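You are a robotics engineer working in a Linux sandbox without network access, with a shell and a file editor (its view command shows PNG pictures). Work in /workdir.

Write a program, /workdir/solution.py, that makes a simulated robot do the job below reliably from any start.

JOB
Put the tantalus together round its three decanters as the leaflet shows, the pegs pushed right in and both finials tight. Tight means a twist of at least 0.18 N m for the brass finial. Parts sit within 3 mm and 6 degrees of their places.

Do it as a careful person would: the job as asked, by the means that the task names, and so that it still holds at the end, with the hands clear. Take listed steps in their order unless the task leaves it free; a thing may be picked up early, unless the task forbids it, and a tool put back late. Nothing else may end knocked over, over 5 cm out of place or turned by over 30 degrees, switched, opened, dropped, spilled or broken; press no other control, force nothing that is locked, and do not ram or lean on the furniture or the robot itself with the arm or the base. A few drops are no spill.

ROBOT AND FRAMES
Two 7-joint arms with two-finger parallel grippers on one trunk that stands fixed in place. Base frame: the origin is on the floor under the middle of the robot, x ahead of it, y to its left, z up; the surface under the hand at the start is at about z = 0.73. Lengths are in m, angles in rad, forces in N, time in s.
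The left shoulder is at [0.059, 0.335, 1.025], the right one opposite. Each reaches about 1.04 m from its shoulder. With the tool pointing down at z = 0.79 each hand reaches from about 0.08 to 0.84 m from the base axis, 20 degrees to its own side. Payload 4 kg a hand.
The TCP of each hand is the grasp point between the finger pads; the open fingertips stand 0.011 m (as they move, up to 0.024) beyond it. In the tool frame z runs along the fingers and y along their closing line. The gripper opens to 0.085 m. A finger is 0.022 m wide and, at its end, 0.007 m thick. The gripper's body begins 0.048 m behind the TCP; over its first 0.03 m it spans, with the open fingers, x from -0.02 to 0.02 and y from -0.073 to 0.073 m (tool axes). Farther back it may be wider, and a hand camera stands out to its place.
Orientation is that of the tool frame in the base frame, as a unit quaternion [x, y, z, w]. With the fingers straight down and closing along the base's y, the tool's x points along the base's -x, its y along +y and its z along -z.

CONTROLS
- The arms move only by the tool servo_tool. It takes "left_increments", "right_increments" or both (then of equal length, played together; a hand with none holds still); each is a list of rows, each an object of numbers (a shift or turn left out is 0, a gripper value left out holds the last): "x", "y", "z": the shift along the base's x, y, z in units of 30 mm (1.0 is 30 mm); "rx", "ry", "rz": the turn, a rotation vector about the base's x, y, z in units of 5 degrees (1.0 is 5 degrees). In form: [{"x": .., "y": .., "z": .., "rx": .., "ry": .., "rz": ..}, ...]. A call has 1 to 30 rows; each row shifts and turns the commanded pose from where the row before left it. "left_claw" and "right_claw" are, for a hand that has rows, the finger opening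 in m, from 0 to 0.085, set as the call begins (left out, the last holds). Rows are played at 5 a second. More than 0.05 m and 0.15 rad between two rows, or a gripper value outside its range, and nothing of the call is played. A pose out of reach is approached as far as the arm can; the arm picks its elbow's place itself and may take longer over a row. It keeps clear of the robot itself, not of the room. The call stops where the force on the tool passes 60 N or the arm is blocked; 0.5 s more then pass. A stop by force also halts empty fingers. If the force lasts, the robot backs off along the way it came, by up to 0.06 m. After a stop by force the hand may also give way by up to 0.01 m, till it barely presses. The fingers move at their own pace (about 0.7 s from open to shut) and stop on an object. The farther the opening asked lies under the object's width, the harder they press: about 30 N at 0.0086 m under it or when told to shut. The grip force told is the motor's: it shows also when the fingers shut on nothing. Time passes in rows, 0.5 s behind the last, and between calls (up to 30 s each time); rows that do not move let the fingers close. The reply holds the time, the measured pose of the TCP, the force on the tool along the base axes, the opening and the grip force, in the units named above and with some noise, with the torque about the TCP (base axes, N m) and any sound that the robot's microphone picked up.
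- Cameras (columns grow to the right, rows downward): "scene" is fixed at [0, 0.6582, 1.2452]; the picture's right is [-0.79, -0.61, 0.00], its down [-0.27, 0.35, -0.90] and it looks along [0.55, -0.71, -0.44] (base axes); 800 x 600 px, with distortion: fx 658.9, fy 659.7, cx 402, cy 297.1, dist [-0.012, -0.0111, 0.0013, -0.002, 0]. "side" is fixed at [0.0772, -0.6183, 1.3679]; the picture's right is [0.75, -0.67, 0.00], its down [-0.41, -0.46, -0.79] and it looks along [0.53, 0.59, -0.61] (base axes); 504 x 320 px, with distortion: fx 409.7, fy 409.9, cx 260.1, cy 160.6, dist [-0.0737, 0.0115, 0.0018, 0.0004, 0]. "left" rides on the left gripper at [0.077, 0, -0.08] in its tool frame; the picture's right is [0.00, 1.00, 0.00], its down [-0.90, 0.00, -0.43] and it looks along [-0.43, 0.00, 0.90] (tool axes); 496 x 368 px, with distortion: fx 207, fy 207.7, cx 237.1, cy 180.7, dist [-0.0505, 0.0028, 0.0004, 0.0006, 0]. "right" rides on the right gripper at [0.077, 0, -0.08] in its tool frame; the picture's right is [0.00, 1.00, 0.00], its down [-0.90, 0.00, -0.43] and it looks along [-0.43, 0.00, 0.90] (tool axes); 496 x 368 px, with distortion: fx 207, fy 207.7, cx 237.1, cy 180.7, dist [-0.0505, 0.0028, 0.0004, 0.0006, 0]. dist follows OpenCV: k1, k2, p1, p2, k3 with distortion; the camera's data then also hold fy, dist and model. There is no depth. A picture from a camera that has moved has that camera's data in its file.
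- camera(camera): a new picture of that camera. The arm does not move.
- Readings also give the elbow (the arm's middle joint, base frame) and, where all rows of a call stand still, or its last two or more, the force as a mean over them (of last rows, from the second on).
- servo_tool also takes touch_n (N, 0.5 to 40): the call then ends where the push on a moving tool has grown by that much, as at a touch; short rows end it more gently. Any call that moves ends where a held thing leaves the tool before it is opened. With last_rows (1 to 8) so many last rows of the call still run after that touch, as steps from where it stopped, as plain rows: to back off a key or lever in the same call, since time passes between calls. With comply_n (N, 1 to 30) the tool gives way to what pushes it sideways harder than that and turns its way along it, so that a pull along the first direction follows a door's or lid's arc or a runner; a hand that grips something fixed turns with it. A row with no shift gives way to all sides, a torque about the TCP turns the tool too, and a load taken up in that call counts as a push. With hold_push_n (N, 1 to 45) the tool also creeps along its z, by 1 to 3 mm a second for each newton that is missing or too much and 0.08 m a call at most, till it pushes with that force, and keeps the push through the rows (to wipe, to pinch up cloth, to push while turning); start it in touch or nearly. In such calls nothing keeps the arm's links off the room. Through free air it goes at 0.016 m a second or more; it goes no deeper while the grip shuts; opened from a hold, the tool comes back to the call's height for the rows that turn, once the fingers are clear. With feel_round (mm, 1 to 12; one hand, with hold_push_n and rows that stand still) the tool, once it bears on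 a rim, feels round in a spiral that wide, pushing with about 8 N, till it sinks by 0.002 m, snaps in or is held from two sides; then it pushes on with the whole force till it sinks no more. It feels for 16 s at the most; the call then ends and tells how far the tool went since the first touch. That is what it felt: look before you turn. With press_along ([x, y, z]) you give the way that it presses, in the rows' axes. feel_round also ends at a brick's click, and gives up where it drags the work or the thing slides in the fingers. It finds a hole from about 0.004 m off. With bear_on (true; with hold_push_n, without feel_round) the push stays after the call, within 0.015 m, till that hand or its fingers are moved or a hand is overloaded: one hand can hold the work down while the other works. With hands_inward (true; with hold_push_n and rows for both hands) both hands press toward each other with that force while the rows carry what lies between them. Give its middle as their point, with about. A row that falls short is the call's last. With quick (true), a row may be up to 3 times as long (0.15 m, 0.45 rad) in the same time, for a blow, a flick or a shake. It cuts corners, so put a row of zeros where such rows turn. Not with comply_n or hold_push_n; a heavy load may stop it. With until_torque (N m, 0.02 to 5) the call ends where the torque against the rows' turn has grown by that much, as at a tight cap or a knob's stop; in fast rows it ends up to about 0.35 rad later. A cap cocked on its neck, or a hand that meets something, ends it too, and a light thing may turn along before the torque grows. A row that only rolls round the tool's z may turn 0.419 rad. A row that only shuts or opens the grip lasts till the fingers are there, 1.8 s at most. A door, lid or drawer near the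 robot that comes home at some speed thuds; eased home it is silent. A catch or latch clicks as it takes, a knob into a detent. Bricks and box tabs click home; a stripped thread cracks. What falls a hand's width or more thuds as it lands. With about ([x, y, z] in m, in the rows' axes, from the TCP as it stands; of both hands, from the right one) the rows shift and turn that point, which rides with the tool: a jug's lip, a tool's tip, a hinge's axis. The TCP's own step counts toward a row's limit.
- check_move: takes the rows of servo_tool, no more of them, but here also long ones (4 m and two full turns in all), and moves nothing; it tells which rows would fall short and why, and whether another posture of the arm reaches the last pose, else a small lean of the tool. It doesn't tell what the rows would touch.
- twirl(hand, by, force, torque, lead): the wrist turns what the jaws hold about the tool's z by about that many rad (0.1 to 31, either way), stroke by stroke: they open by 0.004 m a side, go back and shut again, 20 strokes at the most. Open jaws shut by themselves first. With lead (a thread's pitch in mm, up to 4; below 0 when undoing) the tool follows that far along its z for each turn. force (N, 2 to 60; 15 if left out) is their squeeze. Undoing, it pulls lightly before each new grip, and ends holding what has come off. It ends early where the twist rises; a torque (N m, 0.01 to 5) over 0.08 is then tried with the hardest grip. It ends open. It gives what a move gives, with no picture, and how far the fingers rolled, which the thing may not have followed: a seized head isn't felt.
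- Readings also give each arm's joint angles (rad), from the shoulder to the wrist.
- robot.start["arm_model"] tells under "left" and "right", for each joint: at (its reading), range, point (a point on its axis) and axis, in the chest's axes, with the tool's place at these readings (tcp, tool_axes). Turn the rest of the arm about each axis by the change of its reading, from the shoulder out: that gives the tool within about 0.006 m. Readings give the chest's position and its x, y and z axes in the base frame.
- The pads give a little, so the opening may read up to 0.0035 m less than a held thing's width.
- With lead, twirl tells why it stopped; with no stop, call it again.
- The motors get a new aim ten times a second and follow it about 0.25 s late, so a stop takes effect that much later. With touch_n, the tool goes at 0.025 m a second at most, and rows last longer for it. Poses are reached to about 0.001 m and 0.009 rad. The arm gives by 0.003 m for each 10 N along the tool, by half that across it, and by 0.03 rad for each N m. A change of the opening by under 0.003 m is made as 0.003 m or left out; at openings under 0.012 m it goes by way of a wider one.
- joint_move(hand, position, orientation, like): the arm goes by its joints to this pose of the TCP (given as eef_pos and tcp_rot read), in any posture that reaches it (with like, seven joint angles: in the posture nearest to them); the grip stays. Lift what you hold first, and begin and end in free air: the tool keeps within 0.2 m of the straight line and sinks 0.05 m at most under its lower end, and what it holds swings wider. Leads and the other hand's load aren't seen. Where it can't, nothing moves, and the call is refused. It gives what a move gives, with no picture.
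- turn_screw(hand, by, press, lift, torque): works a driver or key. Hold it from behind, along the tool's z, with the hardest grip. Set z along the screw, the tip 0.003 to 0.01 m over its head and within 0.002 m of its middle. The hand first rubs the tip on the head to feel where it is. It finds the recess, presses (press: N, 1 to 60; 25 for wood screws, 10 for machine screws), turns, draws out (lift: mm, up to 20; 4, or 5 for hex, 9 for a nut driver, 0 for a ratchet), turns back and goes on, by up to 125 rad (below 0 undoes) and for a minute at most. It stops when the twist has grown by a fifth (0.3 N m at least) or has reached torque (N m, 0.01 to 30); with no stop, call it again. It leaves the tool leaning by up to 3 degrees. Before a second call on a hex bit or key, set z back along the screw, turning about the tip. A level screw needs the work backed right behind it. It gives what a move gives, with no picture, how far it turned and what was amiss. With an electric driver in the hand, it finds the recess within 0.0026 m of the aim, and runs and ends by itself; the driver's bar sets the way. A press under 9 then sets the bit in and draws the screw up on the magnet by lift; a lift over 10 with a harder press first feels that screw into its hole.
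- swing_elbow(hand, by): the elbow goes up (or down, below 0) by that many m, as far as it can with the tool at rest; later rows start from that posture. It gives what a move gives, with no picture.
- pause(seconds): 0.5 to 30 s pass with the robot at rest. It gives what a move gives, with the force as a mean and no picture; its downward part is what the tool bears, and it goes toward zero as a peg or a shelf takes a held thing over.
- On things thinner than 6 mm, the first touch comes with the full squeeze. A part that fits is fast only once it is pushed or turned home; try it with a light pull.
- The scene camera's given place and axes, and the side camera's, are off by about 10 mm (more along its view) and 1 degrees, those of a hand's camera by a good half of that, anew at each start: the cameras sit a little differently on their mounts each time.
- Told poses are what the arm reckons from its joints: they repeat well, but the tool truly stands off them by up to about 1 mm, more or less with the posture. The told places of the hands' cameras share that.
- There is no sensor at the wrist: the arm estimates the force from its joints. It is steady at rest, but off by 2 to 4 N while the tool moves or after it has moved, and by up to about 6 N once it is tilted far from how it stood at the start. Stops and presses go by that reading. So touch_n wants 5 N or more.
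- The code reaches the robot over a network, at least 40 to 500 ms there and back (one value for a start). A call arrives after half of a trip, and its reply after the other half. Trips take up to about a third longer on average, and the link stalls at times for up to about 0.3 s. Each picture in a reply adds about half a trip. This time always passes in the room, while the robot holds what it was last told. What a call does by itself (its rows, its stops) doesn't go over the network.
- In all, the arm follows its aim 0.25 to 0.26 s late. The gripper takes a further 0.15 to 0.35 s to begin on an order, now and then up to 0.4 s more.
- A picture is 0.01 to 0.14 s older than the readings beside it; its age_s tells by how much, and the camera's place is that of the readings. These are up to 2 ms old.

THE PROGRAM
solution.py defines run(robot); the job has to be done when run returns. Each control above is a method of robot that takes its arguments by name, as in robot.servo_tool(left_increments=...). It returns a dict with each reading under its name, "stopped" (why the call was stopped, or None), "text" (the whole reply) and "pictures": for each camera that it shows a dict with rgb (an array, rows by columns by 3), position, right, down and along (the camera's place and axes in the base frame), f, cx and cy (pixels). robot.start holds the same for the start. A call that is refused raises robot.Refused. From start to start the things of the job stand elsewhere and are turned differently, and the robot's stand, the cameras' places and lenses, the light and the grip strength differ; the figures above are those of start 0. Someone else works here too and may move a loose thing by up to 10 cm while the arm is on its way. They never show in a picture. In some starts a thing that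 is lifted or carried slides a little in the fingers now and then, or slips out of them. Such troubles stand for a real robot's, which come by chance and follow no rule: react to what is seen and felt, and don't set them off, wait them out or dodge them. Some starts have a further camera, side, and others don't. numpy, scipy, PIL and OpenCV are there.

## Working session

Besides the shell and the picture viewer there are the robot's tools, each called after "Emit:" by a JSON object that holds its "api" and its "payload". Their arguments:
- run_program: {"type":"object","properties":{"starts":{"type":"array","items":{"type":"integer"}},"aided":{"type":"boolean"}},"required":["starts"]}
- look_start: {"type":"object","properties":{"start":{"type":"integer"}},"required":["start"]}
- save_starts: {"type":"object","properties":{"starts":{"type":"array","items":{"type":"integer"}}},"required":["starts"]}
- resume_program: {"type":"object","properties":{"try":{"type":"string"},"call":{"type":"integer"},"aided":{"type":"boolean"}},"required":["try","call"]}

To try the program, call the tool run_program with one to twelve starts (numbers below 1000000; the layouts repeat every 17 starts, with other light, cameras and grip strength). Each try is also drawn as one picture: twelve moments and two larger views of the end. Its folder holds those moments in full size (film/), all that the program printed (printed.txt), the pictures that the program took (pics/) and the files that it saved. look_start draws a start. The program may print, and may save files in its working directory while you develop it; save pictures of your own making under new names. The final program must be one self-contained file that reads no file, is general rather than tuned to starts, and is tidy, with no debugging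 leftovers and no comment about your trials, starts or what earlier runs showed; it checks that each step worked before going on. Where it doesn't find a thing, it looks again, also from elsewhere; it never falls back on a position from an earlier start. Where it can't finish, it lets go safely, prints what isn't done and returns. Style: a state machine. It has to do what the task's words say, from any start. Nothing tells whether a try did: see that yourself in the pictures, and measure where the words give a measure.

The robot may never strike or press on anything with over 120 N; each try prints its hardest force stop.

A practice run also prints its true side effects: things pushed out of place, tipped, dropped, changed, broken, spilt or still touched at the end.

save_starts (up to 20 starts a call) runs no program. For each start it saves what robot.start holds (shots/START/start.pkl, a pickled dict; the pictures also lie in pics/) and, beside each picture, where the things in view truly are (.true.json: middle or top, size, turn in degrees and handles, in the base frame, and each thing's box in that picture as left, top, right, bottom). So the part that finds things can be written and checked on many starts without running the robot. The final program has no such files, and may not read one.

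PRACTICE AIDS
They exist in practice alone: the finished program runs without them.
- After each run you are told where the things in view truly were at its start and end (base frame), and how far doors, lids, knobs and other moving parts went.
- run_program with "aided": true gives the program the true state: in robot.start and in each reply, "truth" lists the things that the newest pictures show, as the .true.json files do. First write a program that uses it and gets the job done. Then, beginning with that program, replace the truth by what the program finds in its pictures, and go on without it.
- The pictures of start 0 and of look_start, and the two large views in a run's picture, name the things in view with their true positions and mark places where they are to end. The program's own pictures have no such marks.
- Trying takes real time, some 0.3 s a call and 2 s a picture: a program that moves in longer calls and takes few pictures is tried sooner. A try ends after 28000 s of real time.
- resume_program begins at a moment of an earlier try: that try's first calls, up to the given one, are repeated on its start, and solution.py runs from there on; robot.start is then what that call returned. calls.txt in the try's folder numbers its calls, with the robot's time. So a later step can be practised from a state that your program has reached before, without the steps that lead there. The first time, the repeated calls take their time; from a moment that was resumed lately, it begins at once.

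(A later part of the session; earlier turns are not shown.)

```bash
cd /workdir && ls && cmp solution.py backup/solution_038_final.py && echo same && wc solution.py src/*.py
```

```text
backup
dev
pics
runs
shots
solution.py
src
start0
view
same
  2525  16018 125959 solution.py
   349   2352  16165 src/a_geometry.py
   273   1923  14408 src/b_vision.py
   358   2426  19270 src/c_search.py
   185   1133   8529 src/d_paths.py
   289   2326  16370 src/e_plans.py
   209   1117   9146 src/f_robot.py
   452   2659  22772 src/g_skills.py
   410   2082  19299 src/h_job.py
  5050  32036 251918 total
```

```bash
cd /workdir && cat src/f_robot.py
```

```text
# ---------------------------------------------------------------- the robot

ROW_UNITS = np.repeat((30 * MM, 5 * DEG), 3)
OPEN, GIVE_ALONG = 85 * MM, 0.25 * MM


def to_rows(poses):
    steps = (between(a, b) / ROW_UNITS for a, b in zip(poses, poses[1:]))
    return [dict(zip(("x", "y", "z", "rx", "ry", "rz"), map(float, step))) for step in steps]


def straight(start, goal, count):
    """Evenly spaced poses along the straight way to a goal."""
    motion = between(start, goal)
    return [moved(start, motion * (k + 1) / count) for k in range(count)]


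def backed(tool, by=HOVER):
    """A tool pose drawn back along the fingers."""
    return tool @ shift(-Z * by)


class Arm:
    """One arm: its last readings, its camera and the part that it holds.

    grip is the tool's pose in the frame of the load, and taken_at its pose when it took the load.
    While the hand is in among things, way_back holds the free pose that it came from. missed
    lists the goals on the way to which it was blocked. A folded wrist is bent the other way
    round, and swivel is the turn of the upper arm, which is 0 with the elbow at its highest.
    """

    def __init__(self, hand, start):
        self.hand = hand
        self.load = self.grip = self.taken_at = self.way_back = None
        self.missed = []
        self.read(start)
        self.mount = np.eye(4)
        self.camera_in_tool = inv(self.pose) @ camera_pose(start["pictures"][hand])

    def read(self, reply):
        self.pose = shift(reply[self.hand + "_eef_pos"])
        self.pose[:3, :3] = Rotation.from_quat(reply[self.hand + "_tcp_rot"]).as_matrix()
        joints = reply[self.hand + "_joint angles"]
        self.twist, self.folded = np.pi - OUTWARD[self.hand] * joints[6], joints[5] < 0
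        self.swivel, self.width = abs(joints[2]), reply[self.hand + "_width"]
        self.force = np.array(reply.get(self.hand + "_mean force", reply[self.hand + "_force"]))
        if self.load:
            self.load.pose = self.pose @ inv(self.grip)

    @property
    def state(self):
        return to_states(self.hand, self.pose, None if self.folded else self.twist)

    @property
    def tangled(self):
        return self.folded or self.swivel > 1.6

    def spheres(self, opening=None):
        """What moves with the tool: the hand, also at a new opening, and its load."""
        spheres = [hand_spheres(width) for width in (self.width, opening) if width is not None]
        if self.load:
            spheres.append(self.load.shape.spheres(self.grip))
        return np.vstack(spheres)


class Rig:
    """Both arms, moved along lists of tool poses."""

    def __init__(self, robot):
        self.robot = robot
        self.arms = {hand: Arm(hand, robot.start) for hand in HANDS}

    def other(self, arm):
        return self.arms[HANDS[1 - HANDS.index(arm.hand)]]

    def call(self, control, **arguments):
        """Use a control and take its readings in; gives the reply."""
        try:
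            reply = getattr(self.robot, control)(**arguments)
        except self.robot.Refused as refusal:
            raise Setback(f"{control} was refused: {refusal}") from refusal
        for arm in self.arms.values():
            arm.read(reply)
        for arm in self.arms.values():
            if arm.load and ("left the tool" in (reply["stopped"] or "") or arm.width < 4 * MM):
                lost, arm.load = arm.load, None
                lost.sure = False
                raise Setback(f"the {lost.name} slipped out of the fingers")
        return reply

    def play(self, paths, claw=None, still=2, **options):
        """Move arms through equally long lists of poses; tells whether a touch ended the move."""
        rows = {arm: to_rows([arm.pose, *poses]) + [{"x": 0.0}] * still for arm, poses in paths.items()}
        for first in range(0, max(map(len, rows.values())), 30):
            for arm in rows:
                options[arm.hand + "_increments"] = rows[arm][first:first + 30]
                if claw is not None:
                    options[arm.hand + "_claw"] = float(np.clip(claw, 0, OPEN))
            stopped = self.call("servo_tool", **options)["stopped"]
            if stopped and "as much as was asked" in stopped:
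                return True
            if stopped:
                raise (Setback if "left the tool" in stopped else Blocked)(stopped)
        return False

    def slide(self, arm, goal, step=15 * MM, **options):
        """Go straight to a tool pose; tells whether a touch ended the move."""
        motion = between(arm.pose, goal)
        count = int(max(norm(motion[:3]) / step, norm(motion[3:]) / min(0.12, 6 * step))) + 1
        return self.play({arm: straight(arm.pose, goal, count)}, **options)

    def settle(self, arm, goal):
        """Go to a near tool pose in free air, correcting for what the joints fall short by."""
        for _ in range(4):
            error = stride(between(arm.pose, goal) * (1, 1, 1, 0.4, 0.4, 0.4))
            if error < 0.6 * MM or self.slide(arm, goal, 5 * MM, touch_n=12):
                break

    def creep(self, arm, goal, what):
        """Go straight and slowly to a tool pose where nothing should be met."""
        if self.slide(arm, goal, 5 * MM, touch_n=10):
            raise Blocked(f"the {arm.hand} hand met something on its way to the {what}")

    def lower(self, arm, goal):
        """Go down to a tool pose, and a little beyond, unless the load bears; tells whether it does."""
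        free = arm.force[2]
        bears = (self.slide(arm, goal, 4 * MM, touch_n=7)
                 or self.slide(arm, shift(-6 * MM * Z) @ goal, 2 * MM, touch_n=7))
        self.play({arm: []}, still=3)
        if arm.force[2] - free > 5:
            self.slide(arm, shift(Z * GIVE_ALONG * (arm.force[2] - free - 3)) @ arm.pose)
        return bears

    def push(self, arm, ahead, distance, limit, stay=None):
        """Push step by step, by a distance or up to a force, and ease off again.

        The hand that is to stay backs the work and keeps its place. Gives how far the push
        went, and the force at its end.
        """
        starts = {each: each.pose for each in (arm, stay) if each}
        free, step = arm.force, (6 if stay else 2.5) * MM

        def gone():
            moves = [between(start, each.pose)[:3] @ ahead for each, start in starts.items()]
            return moves[0] - sum(moves[1:])

        def force():
            return (free - arm.force) @ ahead

        def advance(by):
            goals = {**starts, arm: shift(ahead * (gone() + by)) @ starts[arm]}
            self.play({each: straight(each.pose, goal, 3) for each, goal in goals.items()}, still=3)

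        try:
            for _ in range(45):
                if gone() > distance - MM or force() > limit:
                    break
                advance(min(step, distance - gone() + 1.5 * MM))
            result = gone(), force()
        except Blocked:
            result = gone(), np.inf
        for _ in range(15):
            if force() > 4:
                advance(-step * min(1, force() / 8))
        return result

    def set_claw(self, arm, opening):
        self.play({arm: []}, claw=opening, still=5)

    def can_follow(self, arm, path):
        """Whether the robot itself finds that the arm gets along a path of states."""
        lengths = stride(np.diff(path, axis=0)) + 1e-6
        counts = 1 + ((30 - len(lengths)) * lengths / lengths.sum()).astype(int)
        states = [np.linspace(a, b, n + 1)[1:] for a, b, n in zip(path, path[1:], counts)]
        rows = to_rows([arm.pose, *to_poses(np.vstack(states))])
        try:
            reply = self.robot.check_move(**{arm.hand + "_increments": rows})
        except self.robot.Refused:
            return False
        return not any("would fall short" in key for key in reply)

    def follow(self, arm, path, claw=None):
        """Travel along a path of states, easing into each corner; a blocked arm goes back."""
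        step = (30 if arm.load else 42) * MM
        poses = []
        for a, b in zip(path, path[1:]):
            count = int(max(norm(b[:3] - a[:3]) / step, norm(b[3:] - a[3:]) / 0.135)) + 1
            shares = np.r_[0.5:count, count, count] / count
            poses += list(to_poses(a + np.outer(shares, b - a)))
        try:
            self.play({arm: poses}, claw=claw, still=1)
            if stride(between(arm.pose, poses[-1])) > 6 * MM:
                self.slide(arm, poses[-1])
            if stride(between(arm.pose, poses[-1])) > 6 * MM:
                raise Blocked(f"the {arm.hand} arm fell short of its goal")
        except Blocked:
            arm.missed.append(poses[-1])
            reached = np.argmin([stride(between(arm.pose, pose)) for pose in poses])
            self.play({arm: [*poses[:reached][::-1], to_poses(path[0])]})
            raise

    def look(self, arm):
        picture = self.robot.camera(camera=arm.hand)["pictures"][arm.hand]
        arm.pose = camera_pose(picture) @ inv(arm.camera_in_tool)
        if arm.load:
            arm.load.pose = arm.pose @ inv(arm.grip)
        return View(picture, arm.mount, arm.pose, arm.width, arm.load)
```

```bash
cd /workdir && cat src/g_skills.py
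```

```text
# ---------------------------------------------------------------- skills

HIGH_VIEWS = ((0.45, 0.15, 10), (0.62, 0.22, 20), (0.5, 0.38, 90),
              (0.55, 0.05, 90), (0.5, 0.18, 180), (0.52, 0.17, 260))
USUAL_JOINTS = [0.0, 0.2, 0.0, 1.5, 0.0, 1.4, 1.8]
HEAVIEST = 10.0
SEATED, AMISS = (1.2, 1.2, 1.5, 0.7, 0.7, 1.5), (3, 3, 8, 3, 3, 3)
NUDGES = [np.sqrt(0.9 * k) * np.array([np.cos(2.4 * k), np.sin(2.4 * k)]) for k in range(14)]
PEG_NUDGES = sorted(grid((0, 2.2, -2.2), (0, 2.6, -2.4, 5.2, 7.8)) * MM,
                    key=lambda nudge: norm((nudge - (0, MM)) * (2, 1)))


def tool_at(hand, x, y, z, heading):
    """The pose of a tool that points down, with y and the heading counted outward."""
    return to_poses(np.array([x, OUTWARD[hand] * y, z, 0, 0, OUTWARD[hand] * heading * DEG]))


class Worker(Rig):
    """What the robot can do with the things on the table: look, take, put down and fit."""

    def __init__(self, robot):
        super().__init__(robot)
        self.world, self.lights, self.keep_free = World(), {}, []

    # ---- getting about

    def obstacles(self, arm, *left_out):
        return self.world.around(arm.load, *left_out) + [Part("hand", HAND, pose=self.other(arm).pose)]

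    def inland(self):
        """The bounds within which parts are carried: well over the table."""
        return self.world.top + [[0.08], [-0.08]]

    def try_travel(self, arm, tool, claw=None, most_misses=1):
        """Go to a tool pose by a clear path; tells whether there is one."""
        if sum(stride(between(tool, missed)) < 15 * MM for missed in arm.missed) > most_misses:
            return False
        if arm.swivel > 0.5 and not arm.tangled:
            self.call("swing_elbow", hand=arm.hand, by=0.3)
        path = find_path(arm.hand, arm.state, to_states(arm.hand, tool), arm.spheres(claw),
                         self.obstacles(arm), self.inland() if arm.load else None)
        if path is None or not self.can_follow(arm, path):
            return False
        self.follow(arm, path, claw)
        return True

    def travel(self, arm, tool, claw=None):
        if not self.try_travel(arm, tool, claw, np.inf):
            raise Setback(f"there is no clear path for the {arm.hand} hand")

    def park(self, arm):
        """Take an arm out of the other's way; one that is tangled gets its usual posture back."""
        parked, high = tool_at(arm.hand, 0.43, 0.47, 1.05, 80), tool_at(arm.hand, 0.44, 0.33, 1.11, 80)
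        if not arm.tangled and (stride(between(arm.pose, parked)) < 20 * MM or self.try_travel(arm, parked)):
            return
        for _ in range(6):
            if arm.pose[2, 3] > 1.09 or any(self.try_travel(arm, tool_at(arm.hand, 0.42, 0.3, 1.1, heading))
                                            for heading in (180, 100, 260, 40, 320)):
                self.call("joint_move", hand=arm.hand, position=high[:3, 3].tolist(), like=USUAL_JOINTS,
                          orientation=Rotation.from_matrix(high[:3, :3]).as_quat().tolist())
                break
            self.creep(arm, shift(LIFT) @ backed(arm.pose, 10 * MM), "free air")
        self.travel(arm, parked)

    def get_ready(self, arm):
        """Leave the table to one arm."""
        self.park(self.other(arm))
        if arm.tangled:
            self.park(arm)

    def approach(self, tools, opening, left_out=(), hands=HANDS, costs=0, hover=HOVER):
        """Hover before the handiest of some tool poses; gives the arm and the pose, or Nones."""
        options = []
        for arm in (self.arms[hand] for hand in hands):
            total = costs + 0.4 * stride(to_states(arm.hand, tools) - arm.state) + effort(
                arm.hand, tools, [-hover * tools[:, :3, 2]], hand_spheres(opening), self.world.around(*left_out))
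            options += [(total[k], arm, tools[k]) for k in np.flatnonzero(np.isfinite(total))]
        for _, arm, tool in sorted(options, key=lambda option: option[0])[:8]:
            self.get_ready(arm)
            if self.try_travel(arm, backed(tool, hover), opening):
                return arm, tool
        return None, None

    def withdraw(self, arm):
        """Leave the things by the way that the hand came."""
        self.slide(arm, arm.way_back)
        arm.way_back = None

    # ---- looking

    def see(self, arm):
        view = self.look(arm)
        view.sort_colours(self.lights[arm.hand])
        return view

    def look_over(self, arm, attempt):
        """Pictures of the table from high up; each further attempt looks from elsewhere."""
        self.get_ready(arm)
        views, other_way = [], np.sin(2.0 * attempt) * np.array([-0.05, 0.08, 25])
        for x, y, heading in HIGH_VIEWS + other_way:
            if any(self.try_travel(arm, tool_at(arm.hand, x, y, z, heading), OPEN) for z in (1.02, 1.07)):
                views.append(self.look(arm))
        if not views:
            raise Setback(f"the {arm.hand} hand gets nowhere to look")
        if arm.hand not in self.lights:
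            self.lights[arm.hand] = table_light(views)
        for view in views:
            view.sort_colours(self.lights[arm.hand])
        return views

    def look_round(self, point, distance, hands=HANDS):
        """Pictures of a point from four sides, with the tool a distance from it or more."""
        views = []
        for side in range(4):
            heading, lean, across, farther = grid(90 * side + np.array([-30, 0, 30]), (0, -25, 25),
                                                  (0, -25, 25), (0, 0.05, 0.11)).T
            states = np.c_[np.tile(point, (len(lean), 1)), np.c_[across, lean, heading] * DEG]
            tools = to_poses(states) @ shift(np.outer(distance + farther, -Z))
            costs = 10 * farther + (abs(across) + abs(lean + 10)) / 80
            clear = gaps(hand_spheres(OPEN), tools, self.world.around()) > 0.9 * BERTH
            arm, _ = self.approach(tools[clear], OPEN, (), hands, costs[clear], 0)
            if arm:
                views.append(self.see(arm))
        return views

    def look_closely(self, part):
        return self.look_round(part.centre, 0.1 + part.shape.half[2])

    def spot(self, part, views, within=np.inf):
        """Note where a part, or the plinth, lies now; that should be near where it was."""
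        pose, quality = self.world.follow_up(part, views)
        if quality < FOUND or stride(between(part.pose, pose)) > within:
            part.sure = False
            raise Setback(f"the {part.name} is not where it was")
        self.world.put(part, pose)

    def track(self, arm, view):
        """Note how the load sits in the fingers now; a stopper doesn't show against its decanter."""
        if arm.load.shape is not STOPPER:
            arm.load.pose = self.world.follow_load(arm.load, view, arm.taken_at)
            arm.grip = inv(arm.load.pose) @ arm.pose

    def locate(self, slot, views):
        """Note where the plinth and what bears a slot stand; gives the slot's place."""
        world, plinth = self.world, self.world.plinth
        for host in slot.hosts:
            world.find_upright(host.part, host.part.shape.like(plinth.pose @ host.pose, host.part.pose), views)
        near = [] if slot.hosts else world.best_views(plinth, plinth.pose, views)
        if near and slot.parts[0].shape is DECANTER:
            pose, quality = world.refit(plinth, plinth.pose, near, 3, STANDING)
            return slot.place(pose if quality > 0.6 else plinth.pose)
        if near:
            self.spot(plinth, near)
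        elif slot.parts[0].shape is PEG:
            pose, quality = world.refit(plinth, world.refit(plinth, plinth.pose, views)[0], views, 3)
            world.put(plinth, pose if quality > 0.7 else plinth.pose)
        return slot.place(plinth.pose)

    def measure(self, slot, views):
        """How far a part stands out of its slot, by the views; endless if it is awry or gone."""
        part, home = slot.part, self.locate(slot, views)
        home = part.shape.like(home, part.pose)
        outs = np.linspace(0, -slot.depth, 10) if part.shape is PEG and len(views) > 2 else []
        fits = []
        for out in [*outs, slot.out]:
            part.pose = home @ shift(Z * np.sign(slot.depth) * out)
            fit = self.world.follow_up(part, views, doubt(SEATED, home), doubt(AMISS, home))
            fits.append((*fit, 0.1 * (out != slot.out)))
        pose, quality, _ = max(fits, key=lambda fit: fit[1] - fit[2])
        middle = shift(part.shape.middle)
        off = between(UPRIGHT, inv(home @ middle) @ pose @ middle)
        if quality < FOUND or norm(off[:2]) > 4 * MM + 0.05 * abs(off[2]) or norm(off[3:]) > 7 * DEG:
            return np.inf
        part.pose, slot.out = shift(home[:3, :3] @ off[:3]) @ home, off[2] * np.sign(slot.depth)
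        return slot.out

    def inspect(self, slot, arm):
        """Look how a part sits in its slot; gives how far it stands out."""
        if np.isinf(self.measure(slot, [self.see(arm)])):
            raise Setback(f"the {slot.part.name} is not seen in its place")
        return slot.out

    # ---- taking and leaving

    def take(self, arm, part, leg):
        """Grip a part as a leg says, wherever the camera then shows it to be, and lift it."""
        hold = inv(part.pose) @ leg.take
        self.travel(arm, backed(leg.take), leg.opening)
        if arm.folded:
            raise Setback(f"the {arm.hand} wrist has folded over on the way")
        for _ in range(3):
            view = self.see(arm)
            self.spot(part, [view], 20 * MM)
            error = stride(between(arm.pose, backed(part.pose @ hold)))
            self.settle(arm, backed(part.pose @ hold))
            if error < 4 * MM:
                break
        arm.way_back = arm.pose
        self.creep(arm, part.pose @ hold, part.name)
        pose, quality = self.world.follow_up(part, [view, self.see(arm)])
        if quality > FOUND and stride(between(arm.pose, pose @ hold)) < 6 * MM:
            part.pose = pose
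        self.settle(arm, part.pose @ hold)
        free = arm.force
        self.set_claw(arm, 0)
        if abs(arm.width - leg.width) > 4 * MM:
            self.set_claw(arm, leg.opening)
            part.sure = False
            raise Setback(f"the fingers did not get the {part.name}")
        left_over = between(UPRIGHT, inv(part.pose @ hold) @ arm.pose) * (1, 0, 1, 0, 1, 0)
        arm.load, arm.grip = part, hold @ moved(UPRIGHT, left_over)
        arm.taken_at, arm.way_back = arm.pose, shift(LIFT) @ arm.pose
        self.withdraw(arm)
        if free[2] - arm.force[2] > HEAVIEST:
            self.slide(arm, arm.taken_at, 3 * MM)
            self.let_go(arm)
            part.sure = self.world.plinth.sure = False
            raise Setback(f"the {part.name} does not come free")

    def let_go(self, arm):
        """Open the fingers and draw them back."""
        arm.load, arm.way_back = None, backed(arm.pose)
        self.set_claw(arm, arm.width + 0.7 * SLACK)
        self.withdraw(arm)

    def put_down(self, arm, pose):
        """Set the load down on the table, from where it hangs over its place.

        A small part that was not taken upright may topple, so it gets a look from all sides.
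        """
        part = arm.load
        self.track(arm, self.see(arm))
        tool = part.shape.like(pose, part.pose) @ arm.grip
        arm.way_back = shift(LIFT) @ tool
        self.settle(arm, arm.way_back)
        self.lower(arm, tool)
        self.let_go(arm)
        part.pose = at_rest(part.shape, part.pose)
        if part.shape not in WAYS_TO_LIE or (arm.taken_at @ inv(arm.grip))[2, 2] > 0.99:
            self.spot(part, [self.see(arm)], 20 * MM)
        elif self.world.reorient(part, self.look_round(part.centre, 0.08) or [self.see(arm)]) < 0.5:
            part.sure = False
            raise Setback(f"the {part.name} has not stayed where it was put")

    def put_anywhere(self, arm):
        """Set the load down at the handiest free place."""
        part, spheres, options = arm.load, hand_spheres(arm.width + SLACK), []
        for pose, cost, _ in stops(self.world, part, self.keep_free):
            poses = pose @ part.shape.spins
            drops = (-headroom(spheres, poses @ arm.grip)).clip(0, 0.02)
            poses = shift(np.outer(drops, Z)) @ poses
            tools = shift(2 * MM * Z) @ poses @ arm.grip
            costs = (cost + 100 * drops + 0.6 * stride(to_states(arm.hand, tools) - arm.state)
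                     + effort(arm.hand, tools, [LIFT], spheres, self.obstacles(arm)))
            options += [(costs[k], poses[k]) for k in np.argsort(costs)[:2] if np.isfinite(costs[k])]
        for _, pose in sorted(options, key=lambda option: option[0])[:12]:
            if self.try_travel(arm, shift(LIFT) @ pose @ arm.grip):
                return self.put_down(arm, pose)
        raise Setback(f"there is no place to put the {part.name} down")

    def can_carry(self, arm, part, leg, way):
        """Whether there are clear paths, within the arm's reach, for all of a leg."""
        take, leave = (to_states(arm.hand, tool) for tool in (leg.take, leg.leave))
        hover, lifted, before = (state + np.r_[by, 0, 0, 0] for state, by in (
            (take, -HOVER * leg.take[:3, 2]), (take, LIFT), (leave, way)))
        laden = np.vstack([hand_spheres(leg.width), part.shape.spheres(inv(part.pose) @ leg.take)])
        there = find_path(arm.hand, arm.state, hover, arm.spheres(leg.opening), self.obstacles(arm))
        if there is None:
            return False
        onward = find_path(arm.hand, lifted, before, laden, self.obstacles(arm, part), self.inland())
        return onward is not None and self.can_follow(arm, np.array([*there, take, *onward, leave]))

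    def bring(self, part, goal=None, waiting=()):
        """Do the next move toward a goal, or set a part aside.

        Gives the arm if it now holds the part before the goal. waiting lists the parts for
        which this one is being taken out of the way.
        """
        world, states = self.world, [arm.state for arm in self.arms.values()]
        for leg in itertools.islice(plan(world, part, goal, world.around(part), self.keep_free, states), 30):
            arm, way = self.arms[leg.hand], goal.way if leg.stop is None else LIFT
            self.get_ready(arm)
            part.tried[leg.hand, leg.hold] += 1
            if self.can_carry(arm, part, leg, way):
                pose = leg.leave @ inv(leg.take) @ part.pose
                self.take(arm, part, leg)
                self.travel(arm, shift(way) @ pose @ arm.grip)
                return arm if leg.stop is None else self.put_down(arm, pose)
        fixed = world.around(part, *(other for other in world.loose() if other not in waiting))
        for leg in itertools.islice(plan(world, part, goal, fixed, self.keep_free, states), 10):
            tools = np.array([leg.take, backed(leg.take), leg.leave, backed(leg.leave)])
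            if len(waiting) < 3 and self.clear_away(hand_spheres(leg.opening), tools, (*waiting, part)):
                return None
        part.snags, part.sure = part.snags + 1, False
        raise Setback(f"the hands don't get at the {part.name}")

    def clear_away(self, spheres, tools, waiting=()):
        """Move the loose part that is most in the way of spheres; tells whether there is one."""
        near = {part: gaps(spheres, tools, [part]).min() for part in self.world.loose() if part not in waiting}
        part = min(near, key=near.get, default=None)
        if part is None or near[part] > 8 * MM:
            return False
        self.bring(part, None, waiting)
        return True

    # ---- fitting

    def line_up(self, arm, slot):
        """Hold the load squarely before its slot; gives the tool's pose for the load at home."""
        views, of_the_ends = [], self.look_along(arm) if len(slot.hosts) == 2 else []
        for _ in range(4):
            views.append(self.see(arm))
            self.track(arm, views[-1])
            home = self.locate(slot, of_the_ends + views)
            tool = arm.load.shape.like(home, arm.load.pose) @ arm.grip
            before = shift(slot.way_out(home)) @ tool
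            error = stride(between(arm.pose, before))
            if min(headroom(arm.spheres(), before), gaps(hand_spheres(arm.width), before, self.obstacles(arm))) < 0:
                raise Setback(f"the {arm.load.name} sits awry in the fingers")
            if error > 12 * MM:
                self.travel(arm, before)
                views.clear()
            self.settle(arm, before)
            if error < 1.5 * MM:
                break
        arm.way_back = arm.pose
        return tool

    def look_along(self, arm):
        """Pictures from either side of the hand's place, along the load, and back to that place."""
        start, views = arm.pose, []
        along = arm.load.pose[:3, 0] * np.sign(arm.load.pose[:3, 0] @ start[:3, 0])
        for by in (-0.07, 0.1):
            if self.try_travel(arm, shift(along * by + (-0.045, 0, 0.02)) @ start):
                views.append(self.see(arm))
        self.travel(arm, start)
        return views

    def insert(self, arm, slot):
        """Lower the load into its slot until it bears, trying again where it meets the rim."""
        part, plinth = arm.load, self.world.plinth
        clear = shift(Z * (slot.depth + 8 * MM))
        for nudge in NUDGES:
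            if part.shape in (STOPPER, FINIAL):
                self.sound(arm, slot)
            tool = shift(plinth.pose[:3, :2] @ nudge * slot.play) @ self.line_up(arm, slot)
            self.settle(arm, clear @ tool)
            bears, gone = self.lower(arm, shift(Z * slot.short) @ tool), 0
            if part.shape is STOPPER:
                gone, force = self.push(arm, -Z, arm.pose[2, 3] - tool[2, 3] + 7 * MM, 20)
                bears = bears or force > 6
            if part.shape is not FINIAL:
                self.track(arm, self.see(arm))
            slot.out = part.pose[2, 3] - slot.place(plinth.pose)[2, 3]
            if part.shape is DECANTER and slot.out < slot.within:
                self.seat(arm, slot)
            if not bears and slot.out < slot.short - 4 * MM:
                break
            if slot.out < slot.within or gone > 6 * MM:
                part.slot, slot.out, arm.way_back = slot, max(slot.out, 0), None
                return
            self.slide(arm, clear @ arm.pose)
        plinth.sure = False
        raise Setback(f"the {part.name} does not go in")

    def sound(self, arm, slot):
        """Touch the top of a neck or of a stud with the edge of the load, to feel how low that hangs.

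        A neck may stand a little high. A picture of a finial only tells on which line of sight it is.
        """
        part, tool = arm.load, shift(Z * slot.depth) @ self.line_up(arm, slot) @ shift(7 * MM * Y)
        bears = self.lower(arm, tool)
        sag, way = arm.pose[2, 3] - tool[2, 3], Z
        self.withdraw(arm)
        if not bears:
            raise Setback(f"the {part.name} does not hang where it seems to")
        if part.shape is STOPPER:
            sag -= np.clip(sag, 0, 2 * MM)
        elif sag > 9 * MM:
            self.world.bar.slot.done = False
            raise Setback("something lies on top of the stud")
        elif abs(sag) > MM:
            way = part.centre - (arm.pose @ arm.camera_in_tool)[:3, 3]
        arm.grip = inv(shift(-sag * way / way[2]) @ part.pose) @ arm.pose

    def seat(self, arm, slot):
        """Lower a load that has caught on the wall of its pocket again, a little to each side."""
        tool = shift(-Z * slot.out) @ arm.pose
        for nudge in NUDGES[1:]:
            if slot.out > 3 * MM:
                aside = shift([*nudge * slot.play / 2, 0]) @ tool
                self.play({arm: [shift(3 * MM * Z) @ arm.pose, shift(Z * (slot.out + 3 * MM)) @ aside]})
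                self.lower(arm, aside)
                slot.out = arm.pose[2, 3] - tool[2, 3]

    def feed(self, arm, stay, slot):
        """Push the peg in the fingers most of the way into its hole, against the other hand.

        A peg that hardly goes has met the rim, unless it draws the plinth along on its way back.
        """
        peg, way = arm.load, slot.short - slot.depth - slot.lead
        for nudge in PEG_NUDGES:
            tool = self.line_up(arm, slot)
            home = slot.place(self.world.plinth.pose)
            ahead = home[:3, 2]
            self.settle(arm, shift(slot.way_out(home) + nudge @ [home[:3, 0], Z]) @ tool)
            peg.slot, slot.out, arm.way_back = slot, -slot.depth, arm.pose
            for limit in (18, 25):
                gone, _ = self.push(arm, ahead, way, limit, stay)
                if gone > 11 * MM - slot.lead:
                    arm.load, arm.way_back = None, backed(arm.pose)
                    gone += self.push(arm, ahead, way - gone, 22, stay)[0]
                    slot.out = way - gone - slot.short
                    peg.pose = home @ shift(-Z * slot.out)
                    self.let_go(arm)
                    return self.inspect(slot, arm)
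                self.withdraw(arm)
                if between(self.locate(slot, [self.see(arm)]), home)[:3] @ ahead < 6 * MM:
                    break
            peg.slot = None
        raise Setback("the peg does not go in")

    def back_up(self, stay, tools):
        """Set a shut hand against the back of the plinth, in one of some tool poses."""
        back = self.world.plinth.pose[:3, 1]
        for tool in tools[:10]:
            behind = shift(10 * MM * back) @ tool
            if self.try_travel(stay, backed(behind), 0):
                stay.way_back = backed(behind)
                self.creep(stay, behind, "back of the plinth")
                return self.creep(stay, shift(-1.5 * MM * back) @ tool, "back of the plinth")
        raise Setback("the other hand does not get behind the plinth")

    def drive_home(self, arm, stay, slot):
        """Push a peg that sticks out with the shut fingertips; tells whether it is then home."""
        for limit in (22, 36):
            home, out = slot.place(self.world.plinth.pose), slot.out
            tool = shift(-home[:3, 2] * (out + 5 * MM)) @ home @ PUSHER
            arm.way_back = backed(tool)
            self.slide(arm, arm.way_back, claw=0)
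            self.creep(arm, tool, "peg")
            self.settle(arm, tool)
            gone, force = self.push(arm, home[:3, 2], out + 12 * MM, limit, stay)
            self.slide(arm, shift(-5 * MM * home[:3, 2]) @ arm.pose)
            self.withdraw(arm)
            self.set_claw(arm, 40 * MM)
            slot.out = max(0, out + 5 * MM - gone)
            if (out < 1.5 * MM or self.inspect(slot, arm) < 1.5 * MM) and force > limit:
                return True
        return False
```

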